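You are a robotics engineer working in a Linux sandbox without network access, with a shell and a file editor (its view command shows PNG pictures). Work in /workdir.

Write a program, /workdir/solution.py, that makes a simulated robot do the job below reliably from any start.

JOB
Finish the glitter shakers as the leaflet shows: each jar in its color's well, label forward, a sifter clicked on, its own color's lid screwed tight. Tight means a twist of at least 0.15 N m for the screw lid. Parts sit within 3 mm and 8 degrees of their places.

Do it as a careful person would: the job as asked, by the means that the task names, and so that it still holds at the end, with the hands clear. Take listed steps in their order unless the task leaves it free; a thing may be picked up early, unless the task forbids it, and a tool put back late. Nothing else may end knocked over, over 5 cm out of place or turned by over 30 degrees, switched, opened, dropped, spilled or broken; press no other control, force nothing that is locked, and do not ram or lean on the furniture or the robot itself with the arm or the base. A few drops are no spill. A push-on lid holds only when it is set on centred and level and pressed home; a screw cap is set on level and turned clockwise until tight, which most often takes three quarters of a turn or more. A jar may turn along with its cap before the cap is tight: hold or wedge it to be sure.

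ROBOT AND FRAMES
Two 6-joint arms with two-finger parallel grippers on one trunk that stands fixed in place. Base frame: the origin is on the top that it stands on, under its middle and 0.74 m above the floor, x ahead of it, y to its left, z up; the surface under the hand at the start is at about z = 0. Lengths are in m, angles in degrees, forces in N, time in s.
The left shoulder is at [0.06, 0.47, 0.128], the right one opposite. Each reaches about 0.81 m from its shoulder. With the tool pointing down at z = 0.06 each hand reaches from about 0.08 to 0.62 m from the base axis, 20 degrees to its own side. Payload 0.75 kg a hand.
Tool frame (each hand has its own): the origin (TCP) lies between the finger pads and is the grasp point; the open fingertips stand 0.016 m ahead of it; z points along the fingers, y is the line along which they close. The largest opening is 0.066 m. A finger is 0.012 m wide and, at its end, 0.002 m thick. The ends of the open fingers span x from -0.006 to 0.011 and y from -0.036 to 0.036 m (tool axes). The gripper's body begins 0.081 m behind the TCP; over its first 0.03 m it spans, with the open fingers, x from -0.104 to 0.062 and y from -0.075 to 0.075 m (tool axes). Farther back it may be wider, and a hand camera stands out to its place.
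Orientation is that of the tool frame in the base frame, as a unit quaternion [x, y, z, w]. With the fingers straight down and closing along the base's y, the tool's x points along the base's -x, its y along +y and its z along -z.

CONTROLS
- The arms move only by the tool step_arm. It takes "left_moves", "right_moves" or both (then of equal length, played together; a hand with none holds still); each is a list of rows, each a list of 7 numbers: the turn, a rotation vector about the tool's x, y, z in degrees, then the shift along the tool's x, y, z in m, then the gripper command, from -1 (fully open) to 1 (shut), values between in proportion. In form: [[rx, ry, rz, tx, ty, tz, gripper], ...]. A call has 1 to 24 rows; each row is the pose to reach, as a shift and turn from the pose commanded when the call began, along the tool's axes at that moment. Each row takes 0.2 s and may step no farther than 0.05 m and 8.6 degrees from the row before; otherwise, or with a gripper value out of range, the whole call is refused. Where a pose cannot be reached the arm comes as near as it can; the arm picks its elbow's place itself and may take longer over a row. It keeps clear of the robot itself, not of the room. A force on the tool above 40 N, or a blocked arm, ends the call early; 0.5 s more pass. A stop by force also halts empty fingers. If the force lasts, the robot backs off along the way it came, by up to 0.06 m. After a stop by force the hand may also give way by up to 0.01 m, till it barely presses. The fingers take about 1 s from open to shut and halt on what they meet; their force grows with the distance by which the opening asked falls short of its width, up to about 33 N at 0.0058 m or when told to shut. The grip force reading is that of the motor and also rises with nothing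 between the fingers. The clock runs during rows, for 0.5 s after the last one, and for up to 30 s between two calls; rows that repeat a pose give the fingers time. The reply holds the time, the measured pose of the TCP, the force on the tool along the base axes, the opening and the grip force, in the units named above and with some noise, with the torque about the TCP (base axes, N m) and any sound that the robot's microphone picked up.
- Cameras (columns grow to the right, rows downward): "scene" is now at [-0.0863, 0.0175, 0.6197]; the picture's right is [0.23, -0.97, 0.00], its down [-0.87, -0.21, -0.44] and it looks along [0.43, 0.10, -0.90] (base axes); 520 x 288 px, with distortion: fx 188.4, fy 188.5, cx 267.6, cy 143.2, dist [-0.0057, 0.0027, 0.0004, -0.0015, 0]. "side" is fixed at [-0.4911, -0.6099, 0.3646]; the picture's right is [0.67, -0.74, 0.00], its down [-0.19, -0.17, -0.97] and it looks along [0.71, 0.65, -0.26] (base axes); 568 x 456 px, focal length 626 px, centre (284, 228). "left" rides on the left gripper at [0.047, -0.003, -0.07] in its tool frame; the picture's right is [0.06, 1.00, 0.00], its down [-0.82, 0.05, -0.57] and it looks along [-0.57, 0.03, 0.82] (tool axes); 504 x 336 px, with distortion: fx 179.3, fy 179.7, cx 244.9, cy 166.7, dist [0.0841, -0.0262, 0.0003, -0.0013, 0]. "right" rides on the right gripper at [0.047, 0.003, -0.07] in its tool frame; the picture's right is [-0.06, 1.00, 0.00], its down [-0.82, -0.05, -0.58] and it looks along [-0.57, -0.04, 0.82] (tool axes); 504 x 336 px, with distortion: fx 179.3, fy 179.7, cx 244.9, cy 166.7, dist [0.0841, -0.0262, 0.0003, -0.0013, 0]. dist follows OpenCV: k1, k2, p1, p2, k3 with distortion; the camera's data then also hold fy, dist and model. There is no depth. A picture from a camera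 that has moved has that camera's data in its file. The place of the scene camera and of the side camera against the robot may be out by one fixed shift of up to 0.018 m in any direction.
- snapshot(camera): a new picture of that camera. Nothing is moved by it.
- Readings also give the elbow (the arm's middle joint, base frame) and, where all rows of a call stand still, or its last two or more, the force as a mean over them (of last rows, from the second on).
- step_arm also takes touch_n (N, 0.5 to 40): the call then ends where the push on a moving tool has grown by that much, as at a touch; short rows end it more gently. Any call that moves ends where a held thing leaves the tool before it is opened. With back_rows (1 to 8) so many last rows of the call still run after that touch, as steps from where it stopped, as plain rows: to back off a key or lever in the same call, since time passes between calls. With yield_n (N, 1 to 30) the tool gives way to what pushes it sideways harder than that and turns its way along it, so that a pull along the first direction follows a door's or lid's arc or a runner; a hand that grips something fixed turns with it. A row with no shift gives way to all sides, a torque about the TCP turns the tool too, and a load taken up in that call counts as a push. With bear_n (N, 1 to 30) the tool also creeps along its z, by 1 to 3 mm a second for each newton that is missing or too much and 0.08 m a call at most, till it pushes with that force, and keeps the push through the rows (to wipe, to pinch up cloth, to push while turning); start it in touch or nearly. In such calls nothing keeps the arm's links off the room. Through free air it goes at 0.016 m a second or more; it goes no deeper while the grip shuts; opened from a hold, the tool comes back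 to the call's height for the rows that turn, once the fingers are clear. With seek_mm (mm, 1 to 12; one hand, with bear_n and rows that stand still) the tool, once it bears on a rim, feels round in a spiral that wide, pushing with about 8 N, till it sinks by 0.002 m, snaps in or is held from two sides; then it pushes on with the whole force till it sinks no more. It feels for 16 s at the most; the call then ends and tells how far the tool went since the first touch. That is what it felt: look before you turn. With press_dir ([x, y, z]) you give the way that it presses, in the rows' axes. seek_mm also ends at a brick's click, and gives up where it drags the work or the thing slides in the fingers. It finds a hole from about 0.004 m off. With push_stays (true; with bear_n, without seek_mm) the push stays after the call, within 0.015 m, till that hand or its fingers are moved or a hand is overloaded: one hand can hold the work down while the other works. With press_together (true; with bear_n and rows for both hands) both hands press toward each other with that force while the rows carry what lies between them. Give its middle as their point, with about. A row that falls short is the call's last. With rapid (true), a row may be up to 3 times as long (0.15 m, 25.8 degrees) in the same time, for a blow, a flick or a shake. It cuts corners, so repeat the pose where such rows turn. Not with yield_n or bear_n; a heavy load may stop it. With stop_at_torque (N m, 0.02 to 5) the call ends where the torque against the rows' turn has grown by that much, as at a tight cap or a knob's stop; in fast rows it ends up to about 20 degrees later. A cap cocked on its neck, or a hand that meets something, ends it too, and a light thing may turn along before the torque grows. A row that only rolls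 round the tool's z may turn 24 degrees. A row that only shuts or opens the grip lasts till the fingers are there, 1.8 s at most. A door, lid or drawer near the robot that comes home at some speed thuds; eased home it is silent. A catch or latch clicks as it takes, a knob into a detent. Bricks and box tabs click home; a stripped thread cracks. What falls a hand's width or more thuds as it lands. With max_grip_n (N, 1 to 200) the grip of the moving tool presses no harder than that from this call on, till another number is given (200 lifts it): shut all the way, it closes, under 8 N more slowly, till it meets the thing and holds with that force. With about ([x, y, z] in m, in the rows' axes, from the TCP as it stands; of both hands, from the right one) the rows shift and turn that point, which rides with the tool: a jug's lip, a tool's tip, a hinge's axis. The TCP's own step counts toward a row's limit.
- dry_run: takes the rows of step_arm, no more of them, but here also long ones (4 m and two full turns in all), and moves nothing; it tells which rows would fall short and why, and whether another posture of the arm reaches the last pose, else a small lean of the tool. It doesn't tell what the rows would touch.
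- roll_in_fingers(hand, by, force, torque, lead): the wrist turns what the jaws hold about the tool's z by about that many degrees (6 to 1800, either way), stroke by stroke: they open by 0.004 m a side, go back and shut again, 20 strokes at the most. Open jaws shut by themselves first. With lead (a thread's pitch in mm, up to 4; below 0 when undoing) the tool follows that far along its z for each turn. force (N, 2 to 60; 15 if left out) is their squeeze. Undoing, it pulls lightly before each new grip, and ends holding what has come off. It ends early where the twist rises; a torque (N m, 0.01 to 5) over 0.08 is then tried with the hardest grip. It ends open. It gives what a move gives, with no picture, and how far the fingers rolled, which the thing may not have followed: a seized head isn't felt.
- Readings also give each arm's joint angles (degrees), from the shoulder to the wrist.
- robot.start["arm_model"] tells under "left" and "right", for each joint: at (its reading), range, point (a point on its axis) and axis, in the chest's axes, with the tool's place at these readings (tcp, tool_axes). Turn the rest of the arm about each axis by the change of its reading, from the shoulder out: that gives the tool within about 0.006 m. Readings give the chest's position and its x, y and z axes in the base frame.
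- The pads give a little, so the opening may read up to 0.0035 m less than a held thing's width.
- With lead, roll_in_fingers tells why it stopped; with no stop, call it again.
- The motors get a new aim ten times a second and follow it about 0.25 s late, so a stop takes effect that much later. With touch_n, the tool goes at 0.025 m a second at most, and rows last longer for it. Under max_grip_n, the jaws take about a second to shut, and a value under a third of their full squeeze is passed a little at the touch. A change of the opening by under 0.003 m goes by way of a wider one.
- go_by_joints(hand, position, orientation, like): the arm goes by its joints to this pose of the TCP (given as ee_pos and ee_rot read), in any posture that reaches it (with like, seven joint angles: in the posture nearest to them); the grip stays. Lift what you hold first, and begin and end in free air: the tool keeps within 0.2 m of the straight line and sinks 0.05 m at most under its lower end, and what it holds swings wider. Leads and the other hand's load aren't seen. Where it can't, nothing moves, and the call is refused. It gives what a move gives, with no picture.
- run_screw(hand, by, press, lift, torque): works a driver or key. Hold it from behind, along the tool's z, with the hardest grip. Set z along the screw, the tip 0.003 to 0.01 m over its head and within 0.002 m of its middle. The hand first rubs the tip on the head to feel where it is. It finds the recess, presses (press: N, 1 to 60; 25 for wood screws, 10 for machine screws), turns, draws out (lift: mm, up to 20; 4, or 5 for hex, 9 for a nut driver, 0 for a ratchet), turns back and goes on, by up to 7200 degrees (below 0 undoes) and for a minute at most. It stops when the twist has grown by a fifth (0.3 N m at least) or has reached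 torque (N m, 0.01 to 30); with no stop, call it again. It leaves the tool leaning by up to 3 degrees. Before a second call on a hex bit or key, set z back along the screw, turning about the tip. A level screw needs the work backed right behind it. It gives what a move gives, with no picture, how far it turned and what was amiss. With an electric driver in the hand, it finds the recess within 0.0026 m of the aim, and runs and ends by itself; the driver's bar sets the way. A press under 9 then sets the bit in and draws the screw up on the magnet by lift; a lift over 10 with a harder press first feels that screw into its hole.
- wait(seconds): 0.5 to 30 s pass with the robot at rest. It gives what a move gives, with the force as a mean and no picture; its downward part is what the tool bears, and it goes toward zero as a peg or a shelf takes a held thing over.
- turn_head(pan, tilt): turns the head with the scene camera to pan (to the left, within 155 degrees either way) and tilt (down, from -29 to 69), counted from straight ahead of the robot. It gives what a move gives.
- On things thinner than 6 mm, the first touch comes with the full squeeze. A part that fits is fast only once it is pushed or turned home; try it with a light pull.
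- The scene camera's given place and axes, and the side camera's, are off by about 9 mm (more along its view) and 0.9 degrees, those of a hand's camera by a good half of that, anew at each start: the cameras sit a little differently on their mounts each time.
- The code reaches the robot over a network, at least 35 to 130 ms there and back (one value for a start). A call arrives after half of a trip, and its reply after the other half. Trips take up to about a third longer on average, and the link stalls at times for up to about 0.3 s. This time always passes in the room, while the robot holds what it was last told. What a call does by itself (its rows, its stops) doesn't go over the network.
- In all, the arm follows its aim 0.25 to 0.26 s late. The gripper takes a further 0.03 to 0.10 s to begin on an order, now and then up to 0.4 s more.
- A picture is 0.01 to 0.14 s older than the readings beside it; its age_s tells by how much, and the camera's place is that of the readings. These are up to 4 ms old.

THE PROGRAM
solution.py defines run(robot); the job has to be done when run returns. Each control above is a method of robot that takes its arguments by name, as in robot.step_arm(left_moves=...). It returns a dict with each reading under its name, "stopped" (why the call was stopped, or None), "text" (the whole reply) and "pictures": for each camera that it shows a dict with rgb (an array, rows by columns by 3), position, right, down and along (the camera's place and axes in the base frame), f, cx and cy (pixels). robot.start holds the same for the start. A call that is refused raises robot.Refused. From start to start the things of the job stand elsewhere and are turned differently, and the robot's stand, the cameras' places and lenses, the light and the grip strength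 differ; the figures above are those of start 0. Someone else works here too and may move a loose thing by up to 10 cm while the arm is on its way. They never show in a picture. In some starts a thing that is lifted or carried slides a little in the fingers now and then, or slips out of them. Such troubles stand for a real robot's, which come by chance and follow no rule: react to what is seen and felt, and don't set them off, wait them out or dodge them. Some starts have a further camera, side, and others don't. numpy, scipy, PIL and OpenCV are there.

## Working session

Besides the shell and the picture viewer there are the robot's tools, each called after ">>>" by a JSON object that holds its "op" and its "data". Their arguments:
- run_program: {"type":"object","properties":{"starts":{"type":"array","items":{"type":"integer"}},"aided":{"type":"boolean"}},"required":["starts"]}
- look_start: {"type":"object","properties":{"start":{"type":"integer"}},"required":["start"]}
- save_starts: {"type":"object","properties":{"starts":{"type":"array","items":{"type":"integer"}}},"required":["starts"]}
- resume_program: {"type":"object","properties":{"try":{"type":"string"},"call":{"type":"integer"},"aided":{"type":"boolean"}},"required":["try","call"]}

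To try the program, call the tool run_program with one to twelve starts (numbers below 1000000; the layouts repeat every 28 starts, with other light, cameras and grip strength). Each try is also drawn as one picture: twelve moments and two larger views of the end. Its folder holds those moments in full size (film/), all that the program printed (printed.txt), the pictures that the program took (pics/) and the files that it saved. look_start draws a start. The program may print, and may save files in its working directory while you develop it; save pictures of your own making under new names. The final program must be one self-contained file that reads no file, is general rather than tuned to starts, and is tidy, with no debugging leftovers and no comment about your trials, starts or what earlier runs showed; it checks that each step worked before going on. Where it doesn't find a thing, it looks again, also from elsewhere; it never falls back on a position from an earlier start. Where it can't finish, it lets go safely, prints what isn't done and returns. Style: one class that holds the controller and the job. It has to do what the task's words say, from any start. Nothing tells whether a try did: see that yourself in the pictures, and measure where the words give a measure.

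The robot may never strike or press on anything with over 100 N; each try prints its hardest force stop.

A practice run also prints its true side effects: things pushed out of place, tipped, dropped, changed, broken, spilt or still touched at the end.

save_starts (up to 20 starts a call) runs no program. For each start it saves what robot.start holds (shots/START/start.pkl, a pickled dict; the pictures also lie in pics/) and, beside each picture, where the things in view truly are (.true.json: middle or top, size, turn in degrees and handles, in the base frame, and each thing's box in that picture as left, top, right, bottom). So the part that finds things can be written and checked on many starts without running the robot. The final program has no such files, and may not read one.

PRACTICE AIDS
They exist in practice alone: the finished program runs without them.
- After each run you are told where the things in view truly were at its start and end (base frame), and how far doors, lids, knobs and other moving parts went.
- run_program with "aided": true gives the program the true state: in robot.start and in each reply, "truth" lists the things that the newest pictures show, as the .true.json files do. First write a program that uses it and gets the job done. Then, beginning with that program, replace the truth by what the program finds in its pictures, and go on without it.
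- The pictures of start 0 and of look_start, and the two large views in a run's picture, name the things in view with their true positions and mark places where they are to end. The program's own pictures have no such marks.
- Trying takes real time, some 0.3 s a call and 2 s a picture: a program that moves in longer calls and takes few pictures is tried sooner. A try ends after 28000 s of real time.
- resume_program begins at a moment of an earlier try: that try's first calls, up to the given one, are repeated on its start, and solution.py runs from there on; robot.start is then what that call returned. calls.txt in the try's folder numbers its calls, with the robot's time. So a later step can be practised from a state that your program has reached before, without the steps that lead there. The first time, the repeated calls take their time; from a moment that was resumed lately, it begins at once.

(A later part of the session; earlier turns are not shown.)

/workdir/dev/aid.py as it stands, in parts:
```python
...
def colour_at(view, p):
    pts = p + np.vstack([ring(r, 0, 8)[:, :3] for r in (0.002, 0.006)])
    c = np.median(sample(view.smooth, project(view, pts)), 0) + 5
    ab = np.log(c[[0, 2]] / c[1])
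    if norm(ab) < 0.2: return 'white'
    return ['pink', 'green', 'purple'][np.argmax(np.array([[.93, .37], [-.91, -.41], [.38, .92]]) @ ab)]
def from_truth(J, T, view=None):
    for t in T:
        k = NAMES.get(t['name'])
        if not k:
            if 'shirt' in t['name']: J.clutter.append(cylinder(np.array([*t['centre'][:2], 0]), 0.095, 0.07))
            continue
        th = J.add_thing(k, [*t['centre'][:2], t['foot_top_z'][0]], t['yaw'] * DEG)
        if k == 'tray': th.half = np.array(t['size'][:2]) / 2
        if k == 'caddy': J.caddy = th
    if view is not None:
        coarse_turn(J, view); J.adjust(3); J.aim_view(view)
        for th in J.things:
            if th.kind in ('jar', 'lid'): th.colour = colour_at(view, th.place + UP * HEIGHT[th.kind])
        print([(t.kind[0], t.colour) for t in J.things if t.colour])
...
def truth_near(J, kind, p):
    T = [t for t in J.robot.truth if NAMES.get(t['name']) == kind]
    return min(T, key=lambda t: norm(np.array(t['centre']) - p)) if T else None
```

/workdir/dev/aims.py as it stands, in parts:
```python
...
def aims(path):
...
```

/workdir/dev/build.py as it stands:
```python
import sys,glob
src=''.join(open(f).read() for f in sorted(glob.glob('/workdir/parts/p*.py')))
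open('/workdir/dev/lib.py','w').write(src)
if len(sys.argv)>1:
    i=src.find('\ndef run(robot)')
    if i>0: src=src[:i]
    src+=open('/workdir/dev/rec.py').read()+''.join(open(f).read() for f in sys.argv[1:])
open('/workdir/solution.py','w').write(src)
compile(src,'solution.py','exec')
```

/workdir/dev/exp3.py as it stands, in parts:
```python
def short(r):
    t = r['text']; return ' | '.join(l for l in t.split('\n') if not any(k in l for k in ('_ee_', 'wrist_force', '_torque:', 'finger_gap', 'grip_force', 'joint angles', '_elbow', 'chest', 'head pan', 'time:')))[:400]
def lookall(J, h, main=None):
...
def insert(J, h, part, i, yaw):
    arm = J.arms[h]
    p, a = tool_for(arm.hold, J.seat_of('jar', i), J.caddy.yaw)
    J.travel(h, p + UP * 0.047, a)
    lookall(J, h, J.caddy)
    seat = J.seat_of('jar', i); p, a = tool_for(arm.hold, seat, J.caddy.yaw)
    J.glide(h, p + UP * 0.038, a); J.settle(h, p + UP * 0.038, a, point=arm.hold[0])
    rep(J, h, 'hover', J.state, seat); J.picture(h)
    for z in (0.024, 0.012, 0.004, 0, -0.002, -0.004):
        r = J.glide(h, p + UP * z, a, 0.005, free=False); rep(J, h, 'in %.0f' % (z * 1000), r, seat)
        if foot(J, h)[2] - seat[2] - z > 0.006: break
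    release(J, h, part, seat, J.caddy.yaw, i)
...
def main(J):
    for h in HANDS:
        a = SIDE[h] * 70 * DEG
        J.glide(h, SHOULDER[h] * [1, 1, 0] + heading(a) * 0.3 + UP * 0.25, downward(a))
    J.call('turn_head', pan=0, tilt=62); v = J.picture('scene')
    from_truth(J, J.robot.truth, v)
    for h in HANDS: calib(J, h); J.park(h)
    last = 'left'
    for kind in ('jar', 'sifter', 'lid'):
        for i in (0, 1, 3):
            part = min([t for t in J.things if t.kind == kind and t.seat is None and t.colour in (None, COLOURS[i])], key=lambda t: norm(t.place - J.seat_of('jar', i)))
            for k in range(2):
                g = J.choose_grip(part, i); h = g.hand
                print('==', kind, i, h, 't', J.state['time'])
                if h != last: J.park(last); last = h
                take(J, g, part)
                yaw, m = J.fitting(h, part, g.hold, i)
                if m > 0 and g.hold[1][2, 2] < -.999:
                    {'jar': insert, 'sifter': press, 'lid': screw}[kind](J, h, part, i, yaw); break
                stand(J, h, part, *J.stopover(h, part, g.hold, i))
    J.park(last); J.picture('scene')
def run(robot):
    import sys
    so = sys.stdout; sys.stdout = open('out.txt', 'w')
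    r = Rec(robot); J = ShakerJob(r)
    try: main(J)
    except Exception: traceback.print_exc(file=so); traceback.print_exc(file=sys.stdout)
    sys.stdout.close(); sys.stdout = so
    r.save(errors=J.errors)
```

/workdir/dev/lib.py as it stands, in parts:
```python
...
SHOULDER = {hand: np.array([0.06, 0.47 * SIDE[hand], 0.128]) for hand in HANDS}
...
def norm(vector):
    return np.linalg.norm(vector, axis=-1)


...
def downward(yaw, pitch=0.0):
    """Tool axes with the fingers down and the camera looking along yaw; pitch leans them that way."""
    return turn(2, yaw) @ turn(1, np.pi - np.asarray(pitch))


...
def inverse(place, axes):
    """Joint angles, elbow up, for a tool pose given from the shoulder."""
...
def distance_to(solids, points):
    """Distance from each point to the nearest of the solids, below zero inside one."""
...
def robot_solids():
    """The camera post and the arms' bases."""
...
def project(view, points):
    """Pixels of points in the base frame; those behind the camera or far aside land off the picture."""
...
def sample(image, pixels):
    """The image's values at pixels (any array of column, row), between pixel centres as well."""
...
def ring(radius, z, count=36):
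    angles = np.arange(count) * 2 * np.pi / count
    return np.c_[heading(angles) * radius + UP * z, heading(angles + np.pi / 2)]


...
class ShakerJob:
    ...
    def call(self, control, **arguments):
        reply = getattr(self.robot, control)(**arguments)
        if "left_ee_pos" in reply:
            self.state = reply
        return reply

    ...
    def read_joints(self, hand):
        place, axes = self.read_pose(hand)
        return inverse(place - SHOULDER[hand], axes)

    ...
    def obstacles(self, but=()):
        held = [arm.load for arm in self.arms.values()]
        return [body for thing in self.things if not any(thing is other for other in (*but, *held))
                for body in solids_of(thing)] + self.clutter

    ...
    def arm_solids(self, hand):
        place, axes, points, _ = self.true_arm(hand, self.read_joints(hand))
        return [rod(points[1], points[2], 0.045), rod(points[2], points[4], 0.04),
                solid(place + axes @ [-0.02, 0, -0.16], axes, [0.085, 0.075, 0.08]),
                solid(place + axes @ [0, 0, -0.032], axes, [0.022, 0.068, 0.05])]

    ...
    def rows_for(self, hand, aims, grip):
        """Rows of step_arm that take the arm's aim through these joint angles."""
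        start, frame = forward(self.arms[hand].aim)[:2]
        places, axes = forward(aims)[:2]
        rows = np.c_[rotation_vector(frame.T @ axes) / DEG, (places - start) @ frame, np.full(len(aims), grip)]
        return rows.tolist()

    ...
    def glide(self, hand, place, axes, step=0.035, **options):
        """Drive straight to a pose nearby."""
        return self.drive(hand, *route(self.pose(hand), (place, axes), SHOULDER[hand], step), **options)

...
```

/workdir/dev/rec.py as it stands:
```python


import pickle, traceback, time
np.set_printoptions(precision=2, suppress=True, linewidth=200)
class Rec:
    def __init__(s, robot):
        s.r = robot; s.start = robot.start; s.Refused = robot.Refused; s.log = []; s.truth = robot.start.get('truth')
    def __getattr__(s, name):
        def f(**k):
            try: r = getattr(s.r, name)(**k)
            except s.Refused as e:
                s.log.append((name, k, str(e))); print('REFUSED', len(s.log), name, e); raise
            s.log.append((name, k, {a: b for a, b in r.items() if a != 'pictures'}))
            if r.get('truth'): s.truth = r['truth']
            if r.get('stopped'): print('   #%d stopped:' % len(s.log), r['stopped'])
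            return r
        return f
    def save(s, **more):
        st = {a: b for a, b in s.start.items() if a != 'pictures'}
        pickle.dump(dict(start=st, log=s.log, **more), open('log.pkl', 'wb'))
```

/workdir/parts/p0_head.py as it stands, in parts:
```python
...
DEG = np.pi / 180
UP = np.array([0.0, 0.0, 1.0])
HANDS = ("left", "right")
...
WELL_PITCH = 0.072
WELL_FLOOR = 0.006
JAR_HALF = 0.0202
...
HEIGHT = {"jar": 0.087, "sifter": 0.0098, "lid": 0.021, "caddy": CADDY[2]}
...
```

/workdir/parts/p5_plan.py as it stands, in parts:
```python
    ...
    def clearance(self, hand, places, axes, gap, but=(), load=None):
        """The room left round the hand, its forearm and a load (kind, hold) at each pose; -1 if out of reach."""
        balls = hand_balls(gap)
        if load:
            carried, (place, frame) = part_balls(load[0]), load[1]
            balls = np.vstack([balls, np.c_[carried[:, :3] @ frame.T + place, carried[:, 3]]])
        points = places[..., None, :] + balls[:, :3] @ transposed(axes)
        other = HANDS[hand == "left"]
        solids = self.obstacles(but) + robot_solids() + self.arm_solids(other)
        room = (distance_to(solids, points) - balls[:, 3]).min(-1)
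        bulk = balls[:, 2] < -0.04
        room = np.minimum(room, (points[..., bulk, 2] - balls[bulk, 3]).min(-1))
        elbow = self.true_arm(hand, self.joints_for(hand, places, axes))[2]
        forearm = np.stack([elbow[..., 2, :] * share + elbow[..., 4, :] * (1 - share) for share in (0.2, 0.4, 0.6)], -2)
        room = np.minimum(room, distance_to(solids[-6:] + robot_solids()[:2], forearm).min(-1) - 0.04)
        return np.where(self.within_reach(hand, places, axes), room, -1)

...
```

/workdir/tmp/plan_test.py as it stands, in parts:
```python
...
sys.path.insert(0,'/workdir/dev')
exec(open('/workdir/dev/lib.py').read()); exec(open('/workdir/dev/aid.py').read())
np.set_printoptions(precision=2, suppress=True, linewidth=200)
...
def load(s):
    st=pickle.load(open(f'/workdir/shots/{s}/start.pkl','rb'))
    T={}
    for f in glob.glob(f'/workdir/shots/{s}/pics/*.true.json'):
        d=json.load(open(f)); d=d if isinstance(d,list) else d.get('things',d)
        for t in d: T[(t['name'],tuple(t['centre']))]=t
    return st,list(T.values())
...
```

```bash
cd /workdir && python3 - <<'EOF'
p='parts/p0_head.py'; s=open(p).read()
s=s.replace('WELL_FLOOR = 0.006','WELL_FLOOR = 0.01'); open(p,'w').write(s)
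p='parts/p5_plan.py'; s=open(p).read()
s=s.replace('''        other = HANDS[hand == "left"]
        solids = self.obstacles(but) + robot_solids() + self.arm_solids(other)
''','''        solids = self.obstacles(but) + robot_solids()
''').replace("distance_to(solids[-6:] + robot_solids()[:2], forearm)","distance_to(robot_solids()[:2], forearm)")
open(p,'w').write(s)
p='dev/aid.py'; s=open(p).read()
s=s.replace('''    pts = p + np.vstack([ring(r, 0, 8)[:, :3] for r in (0.002, 0.006)])
    c = np.median(sample(view.smooth, project(view, pts)), 0) + 5
    ab = np.log(c[[0, 2]] / c[1])
    if norm(ab) < 0.2''','''    pts = p + np.vstack([ring(r, 0, 8)[:, :3] for r in (0.003, 0.008, 0.014, 0.02)])
    c = sample(view.smooth, project(view, pts)) + 25
    ab = np.log(c[:, [0, 2]] / c[:, 1:2]); ab = ab[np.argsort(-norm(ab))[:8]].mean(0)
    if norm(ab) < 0.27''').replace("th.place + UP * HEIGHT[th.kind])","th.place + UP * HEIGHT[th.kind] * .6)")
open(p,'w').write(s)
p='dev/exp3.py'; s=open(p).read()
s=s.replace("'head pan', 'time:'","'head pan', 'time:', 'joints allow', 'mean force'")
s=s.replace("for i in (0, 1, 3):","for i in (0, 2, 3):")
s=s.replace("(0.024, 0.012, 0.004, 0, -0.002, -0.004)","(0.02, 0.008, 0.002, -0.001)").replace("UP * 0.047","UP * 0.043").replace("UP * 0.038","UP * 0.034")
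s=s.replace("    try: main(J)","    try: (dyn if abs(truth_near(J, 'caddy', UP)['centre'][0] - 0.32) < 0.001 else main)(J)")
s+='''
def dyn(J):
    h = 'left'; arm = J.arms[h]
    def go(tag, daim, rows=2):
        r0 = J.read_joints(h); aims = [arm.aim + np.array(d) * DEG for d in (daim if np.ndim(daim) == 2 else [daim] * rows)]
        J.call('step_arm', left_moves=J.rows_for(h, np.array(aims), -1)); arm.aim = aims[-1]
        print(tag, 'drd', (J.read_joints(h) - r0) / DEG, 'lag', (arm.aim - J.read_joints(h)) / DEG)
    def wait(n):
        for k in range(n):
            r0 = J.read_joints(h); J.call('wait', seconds=1)
            print('wait', 'drd', (J.read_joints(h) - r0) / DEG, 'lag', (arm.aim - J.read_joints(h)) / DEG)
    J.glide(h, np.array([.32, .1, .17]), downward(-0.9)); wait(6)
    e = np.eye(6)
    for k in range(8): go('zero', e[0] * 0)
    for k in range(8): go('tiny', e[5] * 0.01)
    for k in range(10): go('j6', e[5] * 3 * (-1) ** k)
    for k in range(10): go('j1', e[0] * 3 * (-1) ** k)
    for k in range(10): go('j2', e[1] * 4 * (-1) ** k)
    for j, st, n in ((1, .2, 14), (2, .15, 14), (0, .1, 12)):
        for sg in (1, -1):
            for k in range(n): go('sw%d%+d' % (j + 1, sg), e[j] * st * sg)
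    band = np.array([.3, 1., .8, .2, .4, .3])
    for k in range(10):
        go('off', np.array([1, 3, -3, 0, 1, 1]) * (-1) ** k)
        go('degauss', [-np.array([1, 3, -3, 0, 1, 1]) * (-1) ** k + band * a for a in (0, 1.5, -1.3, 1.1, -.9, .7, -.5, .3, 0)])
    wait(4)
'''
open(p,'w').write(s)
EOF
python3 dev/build.py dev/aid.py dev/exp3.py
```

```text
(no output)
```

>>> {"op": "run_program", "data": {"starts": [0,1,19,17], "aided": true}}

```text
start 0: the program ran to its end; ended at 174 s after 158 calls; force stops 0; side effects: none; picture: runs/007_start0/film.png
truly, at the start (base frame, m): shaker caddy middle [0.32, 0.065, 0.019], turned -54.0 degrees; glitter jar middle [0.34, 0.409, 0.048], turned 18.0 degrees; glitter jar middle [0.148, 0.268, 0.044], turned 48.0 degrees; glitter jar middle [0.254, 0.306, 0.048], turned -142.0 degrees; glitter jar middle [0.086, 0.04, 0.044], turned 7.0 degrees; sifter middle [0.034, -0.114, 0.005], turned -1.0 degrees; screw lid middle [0.034, -0.264, 0.011], turned -11.0 degrees; sifter middle [0.277, -0.371, 0.005], turned 79.0 degrees; screw lid middle [0.386, -0.196, 0.015], turned 123.0 degrees; sifter middle [0.215, -0.192, 0.009], turned -112.0 degrees; screw lid middle [0.147, -0.029, 0.011], turned 155.0 degrees; sifter middle [0.285, -0.264, 0.009], turned -62.0 degrees; screw lid middle [0.349, -0.277, 0.015], turned 90.0 degrees; shaker leaflet middle [0.57, 0.05, 0.133], turned -90.0 degrees; lid tray middle [0.315, -0.235, 0.005], turned -90.0 degrees; jar tray middle [0.326, 0.348, 0.005], turned -96.0 degrees
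truly, at the end (base frame, m): shaker caddy middle [0.32, 0.065, 0.019], turned -54.0 degrees; glitter jar middle [0.34, 0.409, 0.048], turned 18.0 degrees; glitter jar middle [0.148, 0.268, 0.044], turned 48.0 degrees; glitter jar middle [0.254, 0.306, 0.048], turned -142.0 degrees; glitter jar middle [0.086, 0.04, 0.044], turned 7.0 degrees; sifter middle [0.034, -0.114, 0.005], turned -1.0 degrees; screw lid middle [0.034, -0.264, 0.011], turned -11.0 degrees; sifter middle [0.277, -0.371, 0.005], turned 79.0 degrees; screw lid middle [0.386, -0.196, 0.015], turned 123.0 degrees; sifter middle [0.215, -0.192, 0.009], turned -112.0 degrees; screw lid middle [0.147, -0.029, 0.011], turned 155.0 degrees; sifter middle [0.285, -0.264, 0.009], turned -62.0 degrees; screw lid middle [0.349, -0.277, 0.015], turned 90.0 degrees; shaker leaflet middle [0.57, 0.05, 0.133], turned -90.0 degrees; jar tray middle [0.326, 0.348, 0.005], turned -96.0 degrees; lid tray middle [0.315, -0.235, 0.005], turned -90.0 degrees

start 1: the program ran to its end; ended at 144 s after 94 calls; force stops 0; side effects: none; picture: runs/007_start1/film.png
truly, at the start (base frame, m): shaker caddy middle [0.249, 0.051, 0.019], turned -179.0 degrees; glitter jar middle [0.316, 0.15, 0.044], turned 139.0 degrees; glitter jar middle [0.12, 0.28, 0.044], turned -65.0 degrees; glitter jar middle [0.259, 0.333, 0.048], turned 169.0 degrees; glitter jar middle [0.42, 0.288, 0.044], turned 129.0 degrees; sifter middle [0.289, -0.33, 0.009], turned -65.0 degrees; screw lid middle [0.247, -0.078, 0.011], turned 148.0 degrees; sifter middle [0.066, -0.071, 0.005], turned -7.0 degrees; screw lid middle [-0.001, -0.205, 0.011], turned 147.0 degrees; sifter middle [0.099, -0.184, 0.005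], turned 6.0 degrees; screw lid middle [0.342, -0.263, 0.015], turned 101.0 degrees; sifter middle [0.278, -0.22, 0.009], turned -157.0 degrees; screw lid middle [0.146, -0.064, 0.011], turned -156.0 degrees; shaker leaflet middle [0.52, 0.0, 0.133], turned -90.0 degrees; lid tray middle [0.265, -0.285, 0.005], turned -90.0 degrees; jar tray middle [0.26, 0.285, 0.005], turned -90.0 degrees
truly, at the end (base frame, m): shaker caddy middle [0.249, 0.051, 0.019], turned -179.0 degrees; glitter jar middle [0.356, 0.053, 0.054], turned -180.0 degrees; glitter jar middle [0.12, 0.28, 0.044], turned -65.0 degrees; glitter jar middle [0.214, 0.05, 0.054], turned -179.0 degrees; glitter jar middle [0.419, 0.289, 0.044], turned 130.0 degrees; sifter middle [0.289, -0.33, 0.009], turned -65.0 degrees; screw lid middle [0.247, -0.078, 0.011], turned 148.0 degrees; sifter middle [0.066, -0.071, 0.005], turned -7.0 degrees; screw lid middle [-0.001, -0.205, 0.011], turned 147.0 degrees; sifter middle [0.099, -0.184, 0.005], turned 6.0 degrees; screw lid middle [0.342, -0.263, 0.015], turned 101.0 degrees; sifter middle [0.278, -0.22, 0.009], turned -157.0 degrees; screw lid middle [0.146, -0.064, 0.011], turned -156.0 degrees; jar tray middle [0.26, 0.285, 0.005], turned -90.0 degrees; purple sock middle [0.183, -0.84, 0.004], its own corners (two of the hem, then the upper outer ends) [[0.282, -0.732, 0.005], [0.129, -0.802, 0.005], [0.118, -0.977, 0.006], [0.175, -0.977, 0.007]], the middle of its top edge [0.201, -0.817, 0.001], 100% lying open; shaker leaflet middle [0.52, 0.0, 0.133], turned -90.0 degrees
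Traceback (most recent call last):
  File "solution.py", line 1151, in run
    try: (dyn if abs(truth_near(J, 'caddy', UP)['centre'][0] - 0.32) < 0.001 else main)(J)
         ~~~~~~~~~~~~~~~~~~~~~~~~~~~~~~~~~~~~~~~~~~~~~~~~~~~~~~~~~~~~~~~~~~~~~~~~~~~~~~^^^
  File "solution.py", line 1144, in main
    {'jar': insert, 'sifter': press, 'lid': screw}[kind](J, h, part, i, yaw); break
    ~~~~~~~~~~~~~~~~~~~~~~~~~~~~~~~~~~~~~~~~~~~~~~~~~~~~^^^^^^^^^^^^^^^^^^^^
  File "solution.py", line 1086, in insert
    J.travel(h, p + UP * 0.043, a)
    ~~~~~~~~^^^^^^^^^^^^^^^^^^^^^^
  File "solution.py", line 860, in travel
    raise Trouble(f"the {hand} arm was stopped on its way")
<run_path>.Trouble: the left arm was stopped on its way

start 19: the program ran to its end; ended at 123 s after 75 calls; force stops 0; side effects: none; picture: runs/007_start19/film.png
truly, at the start (base frame, m): shaker caddy middle [0.23, 0.05, 0.019], turned -90.0 degrees; glitter jar middle [0.472, 0.335, 0.044], turned -98.0 degrees; glitter jar middle [0.025, 0.258, 0.044], turned -125.0 degrees; glitter jar middle [0.364, 0.096, 0.044], turned 117.0 degrees; glitter jar middle [0.052, 0.169, 0.044], turned -88.0 degrees; sifter middle [0.099, -0.113, 0.005], turned -151.0 degrees; screw lid middle [0.022, -0.143, 0.011], turned 161.0 degrees; sifter middle [0.206, -0.259, 0.009], turned -102.0 degrees; screw lid middle [0.333, -0.049, 0.011], turned 177.0 degrees; sifter middle [0.318, -0.291, 0.009], turned 179.0 degrees; screw lid middle [0.066, 0.078, 0.011], turned -11.0 degrees; sifter middle [0.386, -0.313, 0.009], turned -63.0 degrees; screw lid middle [0.146, -0.044, 0.011], turned -100.0 degrees; lid tray middle [0.265, -0.235, 0.005], turned -90.0 degrees; shaker leaflet middle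 [0.524, 0.055, 0.133], turned -91.0 degrees; teal t-shirt middle [0.343, -0.471, 0.032], its own corners (two of the hem, then the upper outer ends) [[0.264, -0.475, 0.001], [0.336, -0.467, 0.001], [0.392, -0.569, 0.001], [0.288, -0.394, 0.001]], the middle of its top edge [0.427, -0.493, 0.005], 20% lying open
truly, at the end (base frame, m): shaker caddy middle [0.23, 0.05, 0.019], turned -90.0 degrees; glitter jar middle [0.229, 0.157, 0.054], turned -91.0 degrees; glitter jar middle [0.025, 0.258, 0.044], turned -125.0 degrees; glitter jar middle [0.229, 0.013, 0.054], turned -91.0 degrees; glitter jar middle [0.052, 0.169, 0.044], turned -88.0 degrees; sifter middle [0.099, -0.113, 0.005], turned -151.0 degrees; screw lid middle [0.022, -0.143, 0.011], turned 161.0 degrees; sifter middle [0.206, -0.259, 0.009], turned -102.0 degrees; screw lid middle [0.333, -0.049, 0.011], turned 177.0 degrees; sifter middle [0.318, -0.291, 0.009], turned 179.0 degrees; screw lid middle [0.066, 0.078, 0.011], turned -11.0 degrees; sifter middle [0.386, -0.313, 0.009], turned -63.0 degrees; screw lid middle [0.146, -0.044, 0.011], turned -100.0 degrees; purple sock middle [0.183, -0.79, 0.004], its own corners (two of the hem, then the upper outer ends) [[0.282, -0.683, 0.005], [0.128, -0.752, 0.005], [0.118, -0.927, 0.006], [0.175, -0.927, 0.007]], the middle of its top edge [0.201, -0.767, 0.001], 100% lying open; lid tray middle [0.265, -0.235, 0.005], turned -90.0 degrees; shaker leaflet middle [0.524, 0.055, 0.133], turned -91.0 degrees
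Traceback (most recent call last):
  File "solution.py", line 1151, in run
    try: (dyn if abs(truth_near(J, 'caddy', UP)['centre'][0] - 0.32) < 0.001 else main)(J)
         ~~~~~~~~~~~~~~~~~~~~~~~~~~~~~~~~~~~~~~~~~~~~~~~~~~~~~~~~~~~~~~~~~~~~~~~~~~~~~~^^^
  File "solution.py", line 1136, in main
    part = min([t for t in J.things if t.kind == kind and t.seat is None and t.colour in (None, COLOURS[i])], key=lambda t: norm(t.place - J.seat_of('jar', i)))
ValueError: min() iterable argument is empty

start 17: the program ran to its end; ended at 125 s after 71 calls; force stops 0; side effects: none; picture: runs/007_start17/film.png
truly, at the start (base frame, m): shaker caddy middle [0.306, -0.047, 0.019], turned -92.0 degrees; glitter jar middle [0.299, 0.202, 0.048], turned -73.0 degrees; glitter jar middle [0.222, 0.153, 0.044], turned 2.0 degrees; glitter jar middle [0.207, 0.059, 0.044], turned -127.0 degrees; glitter jar middle [0.397, 0.081, 0.044], turned 103.0 degrees; sifter middle [0.078, -0.221, 0.005], turned -136.0 degrees; screw lid middle [0.414, -0.039, 0.011], turned 146.0 degrees; sifter middle [0.183, -0.458, 0.005], turned 179.0 degrees; screw lid middle [0.39, -0.4, 0.015], turned -73.0 degrees; sifter middle [0.15, -0.113, 0.005], turned 29.0 degrees; screw lid middle [0.315, -0.312, 0.015], turned 172.0 degrees; sifter middle [0.399, -0.332, 0.009], turned 167.0 degrees; screw lid middle [0.471, -0.125, 0.011], turned 110.0 degrees; jar tray middle [0.36, 0.235, 0.005], turned -90.0 degrees; lid tray middle [0.365, -0.335, 0.005], turned -90.0 degrees; shaker leaflet middle [0.623, -0.059, 0.133], turned -90.0 degrees
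truly, at the end (base frame, m): shaker caddy middle [0.306, -0.047, 0.019], turned -92.0 degrees; glitter jar middle [0.309, 0.06, 0.054], turned -89.0 degrees; glitter jar middle [0.222, 0.153, 0.044], turned 2.0 degrees; glitter jar middle [0.225, -0.028, 0.028], turned -171.0 degrees; glitter jar middle [0.397, 0.081, 0.044], turned 103.0 degrees; sifter middle [0.078, -0.221, 0.005], turned -136.0 degrees; screw lid middle [0.414, -0.039, 0.011], turned 146.0 degrees; sifter middle [0.183, -0.458, 0.005], turned 179.0 degrees; screw lid middle [0.39, -0.4, 0.015], turned -73.0 degrees; sifter middle [0.15, -0.113, 0.005], turned 29.0 degrees; screw lid middle [0.315, -0.312, 0.015], turned 172.0 degrees; sifter middle [0.399, -0.332, 0.009], turned 167.0 degrees; screw lid middle [0.471, -0.125, 0.011], turned 110.0 degrees; jar tray middle [0.36, 0.235, 0.005], turned -90.0 degrees; lid tray middle [0.365, -0.335, 0.005], turned -90.0 degrees; shaker leaflet middle [0.623, -0.059, 0.133], turned -90.0 degrees
Traceback (most recent call last):
  File "solution.py", line 1151, in run
    try: (dyn if abs(truth_near(J, 'caddy', UP)['centre'][0] - 0.32) < 0.001 else main)(J)
         ~~~~~~~~~~~~~~~~~~~~~~~~~~~~~~~~~~~~~~~~~~~~~~~~~~~~~~~~~~~~~~~~~~~~~~~~~~~~~~^^^
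  File "solution.py", line 1144, in main
    {'jar': insert, 'sifter': press, 'lid': screw}[kind](J, h, part, i, yaw); break
    ~~~~~~~~~~~~~~~~~~~~~~~~~~~~~~~~~~~~~~~~~~~~~~~~~~~~^^^^^^^^^^^^^^^^^^^^
  File "solution.py", line 1086, in insert
    J.travel(h, p + UP * 0.043, a)
    ~~~~~~~~^^^^^^^^^^^^^^^^^^^^^^
  File "solution.py", line 860, in travel
    raise Trouble(f"the {hand} arm was stopped on its way")
<run_path>.Trouble: the right arm was stopped on its way
```

```bash
cd /workdir; cut -c1-230 runs/007_start1/out.txt | grep -v "^  File\|^    " | tail -22; echo; cut -c1-230 runs/007_start17/out.txt | grep -v "^  File\|^    "| tail -9; head -1 runs/007_start19/out.txt; python3 - <<'EOF'
import pickle
for s in (1,17):
    L=pickle.load(open(f'/workdir/runs/007_start{s}/log.pkl','rb'))['log']
    n,k,r=L[-1]; print(r['text'][:1500]); print(len(list(k.values())[0]), [t for t in r['truth'] if 'jar' in t['name']])
EOF
```

```text
== jar 2 left t 97.2
  look 60 ['jgr 0.81 [ 1.08 -0.2  -0.17]'] moved [ 1.14  0.2  -0.03]
   at #65 foot-ref [ 0.34 -0.54  0.33] F [0.  0.  1.3] T [0.06 0.07 0.03] gap 58.1 gf 0 
   shut #66 foot-ref [-0.6  -0.19 -0.45] F [ 0.6 -0.3  6.2] T [-0.07  0.14  0.02] gap 40.2 gf 28 
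   lift #67 foot-ref [-1.71  0.38 32.1 ] F [ 0.7  0.4 -2.5] T [-0.06 -0.02  0.05] gap 40.2 gf 28 
  look 70 ['c 0.88 [ 0.07  1.09 -0.7 ]'] moved [ 0.13  0.08 -0.  ]
   hover #74 foot-ref [ 0.48 -0.2  33.31] F [ 0.3 -2.8 -2. ] T [ 0.1  -0.03 -0.01] gap 40.2 gf 27 
   in 20 #76 foot-ref [ 1.1  -1.59 23.3 ] F [-2.   1.4  9.5] T [0.23 0.   0.09] gap 40.2 gf 28 
   in 8 #77 foot-ref [ 0.47 -1.39  9.59] F [ 0.  -0.3  1. ] T [0.03 0.04 0.07] gap 40.2 gf 28 
   in 2 #78 foot-ref [ 0.66 -1.43  3.8 ] F [-0.5  0.7  0.7] T [0.11 0.06 0.05] gap 40.2 gf 28 
   in -1 #79 foot-ref [ 0.27 -1.18 -0.89] F [-0.9 -0.4  0.4] T [ 0.12  0.02 -0.01] gap 40.2 gf 28 
   open #80 foot-ref [ 1.1  -0.84 -2.11] F [ 0.2 -0.7  0.5] T [0.1  0.05 0.01] gap 49.2 gf 0 
  look 82 ['jgr 0.72 [ 0.63  0.   -1.27]'] moved [ 0.4  -0.12 -0.97]
   truth {'name': 'glitter jar', 'centre': [0.214, 0.05, 0.054], 'size': [0.041, 0.041, 0.087], 'yaw': -179.0, 'tilt': 0, 'foot_top_z': [0.01, 0.097]} | caddy [0.249, 0.051, 0.019] -179.0
== jar 3 left t 128.6
  look 85 ['jpu 0.86 [-0.06 -0.1   0.57]'] moved [-0.09 -0.12  0.22]
   at #90 foot-ref [-0.45 -0.36  0.84] F [ 3.7 -1.7 -1.3] T [ 0.03 -0.01 -0.02] gap 58.2 gf 0 
   shut #91 foot-ref [-0.55 -0.06  0.94] F [ 3.4 -1.9  0.6] T [ 0.02 -0.01 -0.04] gap 40.2 gf 28 
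   lift #92 foot-ref [-0.43 -0.72 28.84] F [ 0.7  0.4 -1.5] T [-0.06 -0.09  0.01] gap 40.2 gf 29 
   #94 stopped: stopped in row 10 (left hand): the held thing left the tool; the commanded pose is now the measured one
Traceback (most recent call last):
<run_path>.Trouble: the left arm was stopped on its way

   truth {'name': 'glitter jar', 'centre': [0.309, 0.06, 0.054], 'size': [0.041, 0.041, 0.087], 'yaw': -89.0, 'tilt': 0, 'foot_top_z': [0.01, 0.097]} | caddy [0.306, -0.047, 0.019] -92.0
== jar 2 right t 94.1
  look 62 ['jgr 0.70 [0.58 1.45 0.15]'] moved [0.18 0.61 0.09]
   at #67 foot-ref [-0.37 -1.16  0.54] F [ 0.7 -1.8 -0.4] T [ 0.09  0.02 -0.03] gap 58.0 gf 0 
   shut #68 foot-ref [-0.25 -0.92  0.94] F [ 0.3 -0.9  0. ] T [ 0.03 -0.06 -0.02] gap 40.6 gf 28 
   lift #69 foot-ref [ 0.39  1.68 26.69] F [ 0.3 -0.7 -2.8] T [0.06 0.   0.02] gap 40.6 gf 27 
   #71 stopped: stopped in row 9 (right hand): the held thing left the tool; the commanded pose is now the measured one
Traceback (most recent call last):
<run_path>.Trouble: the right arm was stopped on its way
[('j', 'pink'), ('j', 'white'), ('j', 'green'), ('j', 'white'), ('l', 'pink'), ('l', 'white'), ('l', 'green'), ('l', 'purple')]
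time: 144.3
left_ee_pos: [0.3772, 0.2074, 0.1962]
left_ee_rot: [0.284, 0.959, -0.002, 0.001]
left_wrist_force: [2.6, -1.8, 0.2]
left_torque: [-0.08, 0.06, 0.0]
left_finger_gap: 0.0
left_grip_force: 21.7
left_joint angles: [39.5, 10.2, 0.0, 83.1, 0.2, 86.6, 6.5]
left_elbow: [0.1461, 0.399, 0.413]
right_ee_pos: [0.1525, -0.7484, 0.2516]
right_ee_rot: [0.562, 0.827, -0.011, -0.012]
right_wrist_force: [1.1, -0.5, -0.1]
right_torque: [0.03, -0.01, 0.02]
right_finger_gap: 0.066
right_grip_force: 0.0
right_joint angles: [-70.4, -12.1, 0.0, 98.8, -1.8, 93.7, -2.2]
right_elbow: [0.0581, -0.4659, 0.4338]
left joints allow a turn about the tool's z of: [180.0, -170.0]
chest position: [-0.0, 0.0, 0.1278]
chest axes: [[1.0, 0.0, 0.0], [0.0, 1.0, 0.0], [0.0, 0.0, 1.0]]
head pan, tilt: [0.1, 62.1]
stopped in row 10 (left hand): the held thing left the tool; the commanded pose is now the measured one
11 [{'name': 'glitter jar', 'centre': [0.356, 0.053, 0.054], 'size': [0.041, 0.041, 0.087], 'yaw': -180.0, 'tilt': 0, 'foot_top_z': [0.01, 0.097]}, {'name': 'glitter jar', 'centre': [0.12, 0.28, 0.044], 'size': [0.041, 0.041, 0.087], 'yaw': -65.0, 'tilt': 0, 'foot_top_z': [0.0, 0.087]}, {'name': 'glitter jar', 'centre': [0.214, 0.05, 0.054], 'size': [0.041, 0.041, 0.087], 'yaw': -179.0, 'tilt': 0, 'foot_top_z': [0.01, 0.097]}, {'name': 'glitter jar', 'centre': [0.419, 0.289, 0.044], 'size': [0.041, 0.041, 0.087], 'yaw': 130.0, 'tilt': 0, 'foot_top_z': [0.0, 0.087]}, {'name': 'jar tray', 'centre': [0.26, 0.285, 0.005], 'size': [0.2, 0.2, 0.01], 'yaw': -90.0, 'tilt': 0, 'foot_top_z': [0.0, 0.01]}]
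time: 124.5
left_ee_pos: [0.1601, 0.7541, 0.2442]
left_ee_rot: [-0.54, 0.841, 0.015, -0.002]
left_wrist_force: [0.2, 0.0, 0.4]
left_torque: [-0.07, 0.0, -0.01]
left_finger_gap: 0.0489
left_grip_force: 0.1
left_joint angles: [-69.6, -11.5, 0.0, 99.6, -1.6, 91.1, -4.2]
left_elbow: [0.0601, 0.469, 0.4338]
right_ee_pos: [0.2764, -0.0302, 0.1378]
right_ee_rot: [-0.588, 0.809, 0.005, 0.01]
right_wrist_force: [-3.1, -4.1, -1.2]
right_torque: [0.03, -0.06, 0.01]
right_finger_gap: 0.0
right_grip_force: 20.1
right_joint angles: [63.8, 26.6, 0.0, 69.5, 0.0, 82.6, -8.3]
right_elbow: [0.143, -0.3021, 0.3701]
right joints allow a turn about the tool's z of: [180.0, -160.0]
chest position: [-0.0, 0.0, 0.1279]
chest axes: [[1.0, 0.0, 0.0], [0.0, 1.0, 0.0], [0.0, 0.0, 1.0]]
head pan, tilt: [-0.1, 61.9]
stopped in row 9 (right hand): the held thing left the tool; the commanded pose is now the measured one
12 [{'name': 'glitter jar', 'centre': [0.309, 0.06, 0.054], 'size': [0.041, 0.041, 0.087], 'yaw': -89.0, 'tilt': 0, 'foot_top_z': [0.01, 0.097]}, {'name': 'glitter jar', 'centre': [0.222, 0.153, 0.044], 'size': [0.041, 0.041, 0.087], 'yaw': 2.0, 'tilt': 0, 'foot_top_z': [0.0, 0.087]}, {'name': 'glitter jar', 'centre': [0.225, -0.028, 0.028], 'size': [0.041, 0.041, 0.087], 'yaw': -171.0, 'tilt': 90, 'foot_top_z': [-0.001, 0.057]}, {'name': 'glitter jar', 'centre': [0.397, 0.081, 0.044], 'size': [0.041, 0.041, 0.087], 'yaw': 103.0, 'tilt': 0, 'foot_top_z': [0.0, 0.087]}, {'name': 'jar tray', 'centre': [0.36, 0.235, 0.005], 'size': [0.2, 0.2, 0.01], 'yaw': -90.0, 'tilt': 0, 'foot_top_z': [0.0, 0.01]}]
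```

View /workdir/runs/007_start17/film.png

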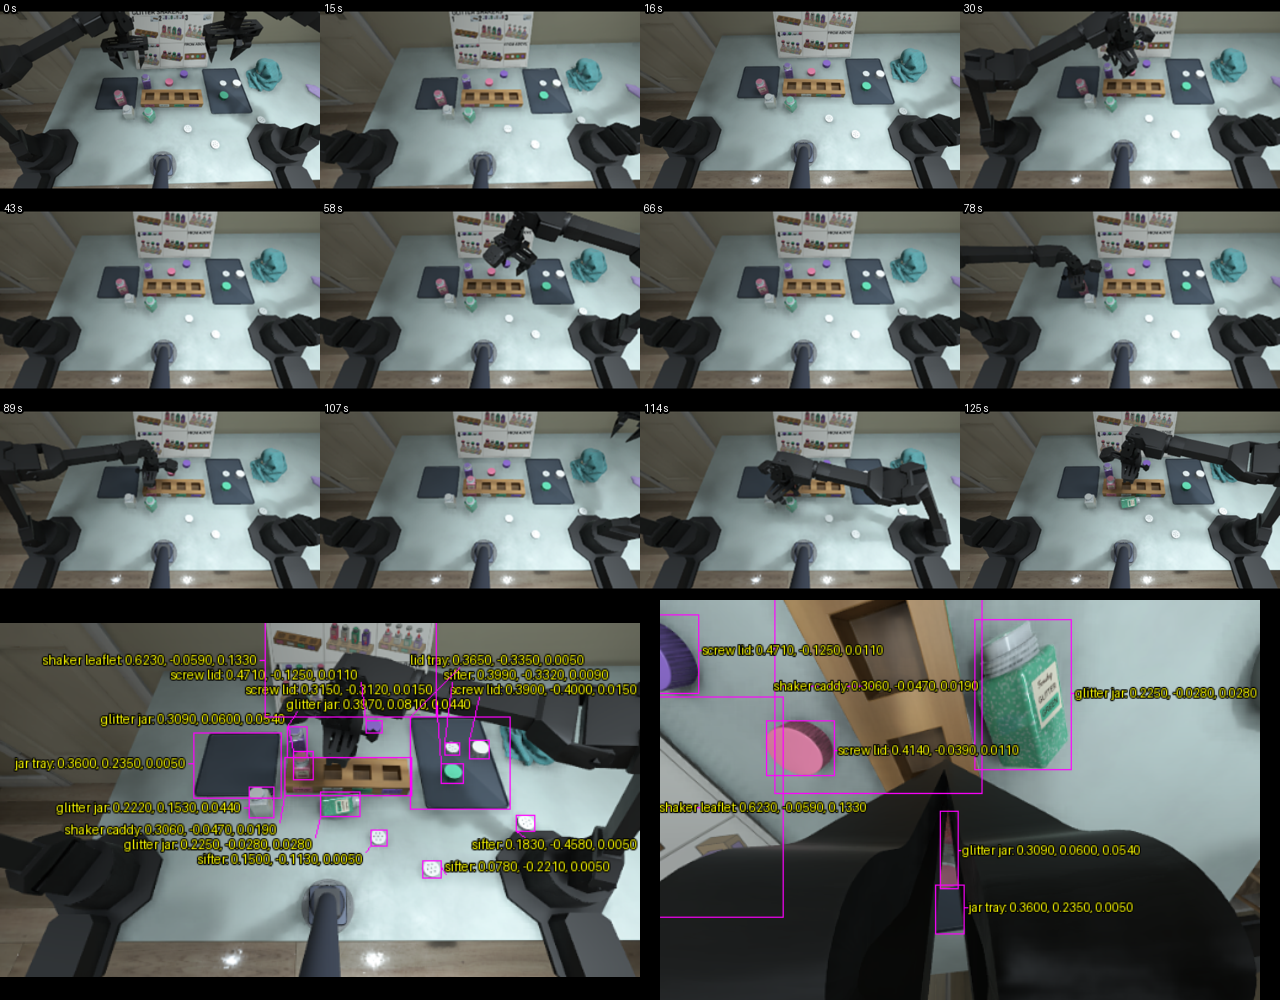

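```bash
cd /workdir && sed -n '1,52p' runs/007_start0/out.txt | cut -c1-110; python3 - <<'EOF'
import re,numpy as np
L=open('/workdir/runs/007_start0/out.txt').read().split('\n')
import collections
D=collections.OrderedDict()
for l in L:
    m=re.findall(r'\[([^\]]*)\]',l)
    if len(m)==2: D.setdefault(l.split()[0],[]).append([np.array(x.split(),float) for x in m])
np.set_printoptions(precision=2,suppress=True,linewidth=200)
for k,v in D.items():
    v=np.array(v)
    if k.startswith('sw'):
        j=int(k[2])-1; print(k,'lag',v[:,1,j],'others rms',np.sqrt((np.delete(v[:,0],j,1)**2).mean(0)))
print(np.array(D['degauss'])[:,1]); print(np.array(D['wait'])[-4:,1])
EOF
```

```text
wait drd [-0.01 -0.04  0.05 -0.   -0.   -0.01] lag [-0.09 -1.65 -0.1  -0.19 -0.2   0.18]
wait drd [-0.   -0.03  0.03 -0.    0.   -0.  ] lag [-0.09 -1.62 -0.13 -0.19 -0.21  0.18]
wait drd [-0.02 -0.03  0.   -0.    0.02 -0.02] lag [-0.07 -1.59 -0.13 -0.19 -0.23  0.21]
wait drd [ 0.01 -0.04  0.03  0.    0.    0.01] lag [-0.08 -1.55 -0.17 -0.19 -0.23  0.19]
wait drd [-0.01 -0.02 -0.02 -0.    0.03 -0.01] lag [-0.07 -1.54 -0.15 -0.19 -0.26  0.2 ]
wait drd [-0.   -0.03  0.01 -0.    0.02 -0.  ] lag [-0.07 -1.51 -0.16 -0.19 -0.28  0.2 ]
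zero drd [ 0.   -0.   -0.02 -0.    0.02  0.  ] lag [-0.07 -1.5  -0.15 -0.19 -0.3   0.2 ]
zero drd [-0.03 -0.01 -0.02 -0.    0.03 -0.03] lag [-0.04 -1.49 -0.12 -0.19 -0.34  0.23]
zero drd [-0.01 -0.01  0.   -0.    0.01 -0.01] lag [-0.03 -1.48 -0.12 -0.19 -0.35  0.24]
zero drd [ 0.   -0.   -0.02 -0.    0.02  0.  ] lag [-0.03 -1.48 -0.11 -0.19 -0.37  0.24]
zero drd [ 0.01 -0.13  0.17 -0.04 -0.2   0.01] lag [-0.04 -1.35 -0.28 -0.15 -0.16  0.23]
zero drd [ 0.01 -0.02  0.01  0.    0.01  0.01] lag [-0.05 -1.33 -0.29 -0.15 -0.17  0.22]
zero drd [-0.01 -0.01  0.    0.    0.01 -0.01] lag [-0.04 -1.32 -0.29 -0.15 -0.19  0.23]
zero drd [ 0.04 -0.04  0.04 -0.1  -0.06  0.05] lag [-0.08 -1.28 -0.33 -0.05 -0.13  0.18]
tiny drd [-0.01 -0.01  0.    0.    0.01 -0.01] lag [-0.07 -1.27 -0.33 -0.05 -0.14  0.2 ]
tiny drd [ 0.   0.  -0.  -0.   0.   0.1] lag [-0.07 -1.27 -0.33 -0.05 -0.14  0.11]
tiny drd [-0.01 -0.01  0.    0.    0.01 -0.01] lag [-0.06 -1.25 -0.33 -0.05 -0.15  0.13]
tiny drd [ 0.   -0.   -0.03  0.    0.04 -0.  ] lag [-0.06 -1.25 -0.3  -0.05 -0.19  0.14]
tiny drd [-0.01  0.02 -0.04  0.    0.03 -0.01] lag [-0.05 -1.26 -0.26 -0.05 -0.22  0.16]
tiny drd [ 0.01 -0.02  0.05 -0.04 -0.19  0.01] lag [-0.07 -1.24 -0.31 -0.   -0.03  0.15]
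tiny drd [-0.01 -0.01  0.02  0.   -0.01 -0.01] lag [-0.06 -1.23 -0.32 -0.   -0.03  0.17]
tiny drd [ 0.01 -0.02  0.03 -0.   -0.01  0.01] lag [-0.06 -1.22 -0.35 -0.   -0.02  0.17]
j6 drd [-0.01 -0.01 -0.   -0.01  0.02  3.12] lag [-0.05 -1.21 -0.35  0.   -0.04  0.06]
j6 drd [-0.   -0.    0.    0.01 -0.01 -2.98] lag [-0.05 -1.2  -0.35 -0.   -0.03  0.03]
j6 drd [ 0.    0.   -0.02 -0.01  0.02  2.98] lag [-0.05 -1.2  -0.33  0.   -0.05  0.06]
j6 drd [-0.05  0.04 -0.06  0.11  0.07 -2.67] lag [-0.01 -1.24 -0.27 -0.1  -0.12 -0.28]
j6 drd [ 0.   -0.   -0.02 -0.    0.02  2.46] lag [-0.01 -1.24 -0.26 -0.1  -0.14  0.26]
j6 drd [ 0.03 -0.05  0.08 -0.1  -0.08 -2.52] lag [-0.04 -1.19 -0.34 -0.   -0.06 -0.21]
j6 drd [ 0.01 -0.02  0.01 -0.    0.01  2.57] lag [-0.05 -1.17 -0.34  0.   -0.08  0.21]
j6 drd [-0.   -0.    0.    0.   -0.   -2.46] lag [-0.05 -1.17 -0.34 -0.   -0.07 -0.32]
j6 drd [-0.04  0.04 -0.08  0.1   0.1   2.41] lag [-0.01 -1.21 -0.27 -0.1  -0.17  0.27]
j6 drd [ 0.03 -0.05  0.08 -0.1  -0.08 -2.42] lag [-0.04 -1.16 -0.34 -0.   -0.08 -0.31]
j1 drd [ 3.05 -0.1   0.07 -0.01  0.03 -0.13] lag [-0.08 -1.06 -0.41  0.   -0.12 -0.18]
j1 drd [-2.97  0.09 -0.14  0.11  0.1  -0.  ] lag [-0.12 -1.15 -0.27 -0.1  -0.21 -0.18]
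j1 drd [ 3.16 -0.03 -0.01 -0.11 -0.01  0.09] lag [-0.28 -1.12 -0.26  0.   -0.2  -0.27]
j1 drd [-3.33 -0.11  0.19 -0.04 -0.24 -0.15] lag [ 0.05 -1.01 -0.45  0.04  0.03 -0.12]
j1 drd [ 3.11  0.03 -0.07 -0.01  0.04 -0.06] lag [-0.06 -1.04 -0.38  0.05 -0.01 -0.06]
j1 drd [-3.08 -0.05  0.05  0.01 -0.01 -0.  ] lag [ 0.02 -0.99 -0.44  0.04  0.   -0.05]
j1 drd [ 2.97 -0.01  0.01 -0.01  0.   -0.1 ] lag [ 0.05 -0.99 -0.45  0.05  0.    0.05]
j1 drd [-3.04  0.01 -0.01  0.01 -0.    0.04] lag [ 0.08 -1.   -0.43  0.04  0.    0.01]
j1 drd [ 3.3   0.03 -0.04 -0.11 -0.03 -0.02] lag [-0.22 -1.02 -0.39  0.15  0.04  0.03]
j1 drd [-3.27 -0.04 -0.04  0.16  0.28 -0.11] lag [ 0.05 -0.98 -0.36 -0.01 -0.24  0.14]
j2 drd [ 0.05  3.13 -0.05  0.03 -0.31  0.1 ] lag [-0.   -0.12 -0.3  -0.04  0.06  0.03]
j2 drd [-0.05 -2.24 -0.05  0.04  0.09 -0.1 ] lag [ 0.04 -1.87 -0.26 -0.08 -0.02  0.13]
j2 drd [ 0.01  2.12  0.43 -0.1  -0.25  0.02] lag [ 0.03  0.   -0.69  0.02  0.23  0.11]
j2 drd [-0.05 -2.7   0.   -0.04  0.18 -0.05] lag [ 0.08 -1.29 -0.69  0.06  0.05  0.15]
j2 drd [-0.02  2.77 -0.02  0.18  0.23  0.02] lag [ 0.09 -0.07 -0.67 -0.11 -0.19  0.13]
j2 drd [ 0.03 -2.28 -0.08 -0.15  0.05 -0.01] lag [ 0.07 -1.78 -0.59  0.04 -0.24  0.14]
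j2 drd [ 0.02  2.18 -0.    0.08 -0.43  0.01] lag [ 0.05  0.04 -0.59 -0.04  0.19  0.13]
j2 drd [ 0.05 -2.26 -0.14 -0.11  0.24  0.21] lag [-0.   -1.7  -0.45  0.07 -0.05 -0.08]
j2 drd [-0.    2.31  0.36  0.06 -0.41 -0.  ] lag [-0.   -0.01 -0.81  0.01  0.36 -0.08]
j2 drd [-0.   -2.3  -0.3   0.13  0.7  -0.02] lag [ 0.   -1.71 -0.51 -0.12 -0.35 -0.06]
sw2+1 lag [-1.44 -1.18 -1.   -0.85 -0.62 -0.43 -0.23 -0.03 -0.09  0.12 -0.22 -0.05  0.09 -0.25] others rms [0.03 0.07 0.06 0.23 0.04]
sw2-1 lag [-0.44 -0.68 -0.9  -1.07 -1.28 -1.48 -1.64 -1.62 -1.71 -1.87 -1.54 -1.62 -1.76 -1.69] others rms [0.02 0.08 0.08 0.17 0.03]
sw3+1 lag [-0.34 -0.19 -0.03 -0.15 -0.33 -0.21 -0.35 -0.48 -0.3  -0.2  -0.46 -0.33 -0.7  -0.56] others rms [0.02 0.04 0.07 0.15 0.03]
sw3-1 lag [-0.78 -0.74 -0.68 -0.73 -0.91 -0.66 -0.56 -0.73 -0.68 -0.69 -0.48 -0.48 -0.66 -0.86] others rms [0.03 0.06 0.08 0.19 0.06]
sw1+1 lag [ 0.12  0.18  0.3   0.06  0.02  0.04  0.02 -0.02 -0.08 -0.08  0.02  0.02] others rms [0.06 0.11 0.06 0.15 0.09]
sw1-1 lag [-0.12 -0.22 -0.32 -0.41 -0.41 -0.41 -0.35 -0.34 -0.42 -0.35 -0.27 -0.36] others rms [0.02 0.05 0.02 0.07 0.07]
[[-0.13 -1.37 -0.27 -0.04 -0.35 -0.4 ]
 [-0.08 -1.05 -0.43 -0.   -0.11  0.  ]
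 [ 0.02 -1.25 -0.37  0.05 -0.06  0.1 ]
 [-0.06 -1.23 -0.   -0.16 -0.31  0.04]
 [-0.01 -1.38 -0.27 -0.05 -0.09 -0.08]
 [-0.06 -1.02 -0.3  -0.06 -0.16  0.02]
 [-0.21 -1.17 -0.27 -0.09 -0.46  0.03]
 [-0.07 -0.89 -0.52  0.04 -0.02  0.01]
 [ 0.15 -1.4  -0.15  0.06 -0.39 -0.02]
 [-0.08 -1.26 -0.22 -0.04 -0.51  0.01]]
[[-0.07 -1.19 -0.36  0.05 -0.14  0.17]
 [-0.07 -1.21 -0.3   0.05 -0.17  0.16]
 [-0.04 -1.16 -0.35 -0.01 -0.08  0.2 ]
 [-0.04 -1.15 -0.33 -0.   -0.1   0.04]]
```

```bash
cd /workdir && cat > tmp/t1.py <<'EOF'
import pickle,json
exec(open('/workdir/dev/lib.py').read())
np.set_printoptions(precision=3, suppress=True, linewidth=200)
for run in ('006_start1','005_start6'):
  L=pickle.load(open(f'/workdir/runs/{run}/log.pkl','rb'))['log']
  for h in HANDS:
    R=[r for n,k,r in L if not isinstance(r,str) and h+'_moves' in k]
    q=np.array([inverse(np.array(r[h+'_ee_pos'])-SHOULDER[h],Rotation.from_quat(r[h+'_ee_rot']).as_matrix()) for r in R])/DEG
    ja=np.array([r[h+'_joint angles'] for r in R])[:,[0,1,3,4,5,6]]
    for j in range(6):
        c=np.polyfit(ja[:,j],q[:,j],1); print(h,j,c,np.std(q[:,j]-np.polyval(c,ja[:,j])).round(3),end=' | ')
    print()
print(open('/workdir/runs/006_start1/pics/044_left.json').read()[:700])
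EOF
python3 tmp/t1.py
```

```text
left 0 [-1.    -0.001] 0.042 | left 1 [ 1.001 -0.031] 0.048 | left 2 [ 1.    -0.044] 0.067 | left 3 [-0.898 -0.017] 0.062 | left 4 [0.998 0.162] 0.072 | left 5 [-1.    -0.051] 0.061 | 
right 0 [ 1.    -0.001] 0.044 | right 1 [ 1.   -0.02] 0.063 | right 2 [ 1.001 -0.117] 0.082 | right 3 [ 0.97  -0.049] 0.065 | right 4 [ 1.    -0.003] 0.072 | right 5 [1.    0.052] 0.052 | 
left 0 [-1.  0.] 0.047 | left 1 [ 1.    -0.004] 0.047 | left 2 [ 1.    -0.073] 0.057 | left 3 [-0.97  -0.008] 0.058 | left 4 [0.999 0.157] 0.059 | left 5 [-1.    -0.053] 0.071 | 
right 0 [ 1.    -0.001] 0.04 | right 1 [ 1.    -0.007] 0.046 | right 2 [ 1.    -0.039] 0.057 | right 3 [ 0.903 -0.033] 0.059 | right 4 [0.997 0.226] 0.068 | right 5 [1.    0.042] 0.072 | Traceback (most recent call last):
  File "/workdir/tmp/t1.py", line 13, in <module>
    print(open('/workdir/runs/006_start1/pics/044_left.json').read()[:700])
          ~~~~^^^^^^^^^^^^^^^^^^^^^^^^^^^^^^^^^^^^^^^^^^^^^^^
FileNotFoundError: [Errno 2] No such file or directory: '/workdir/runs/006_start1/pics/044_left.json'
```

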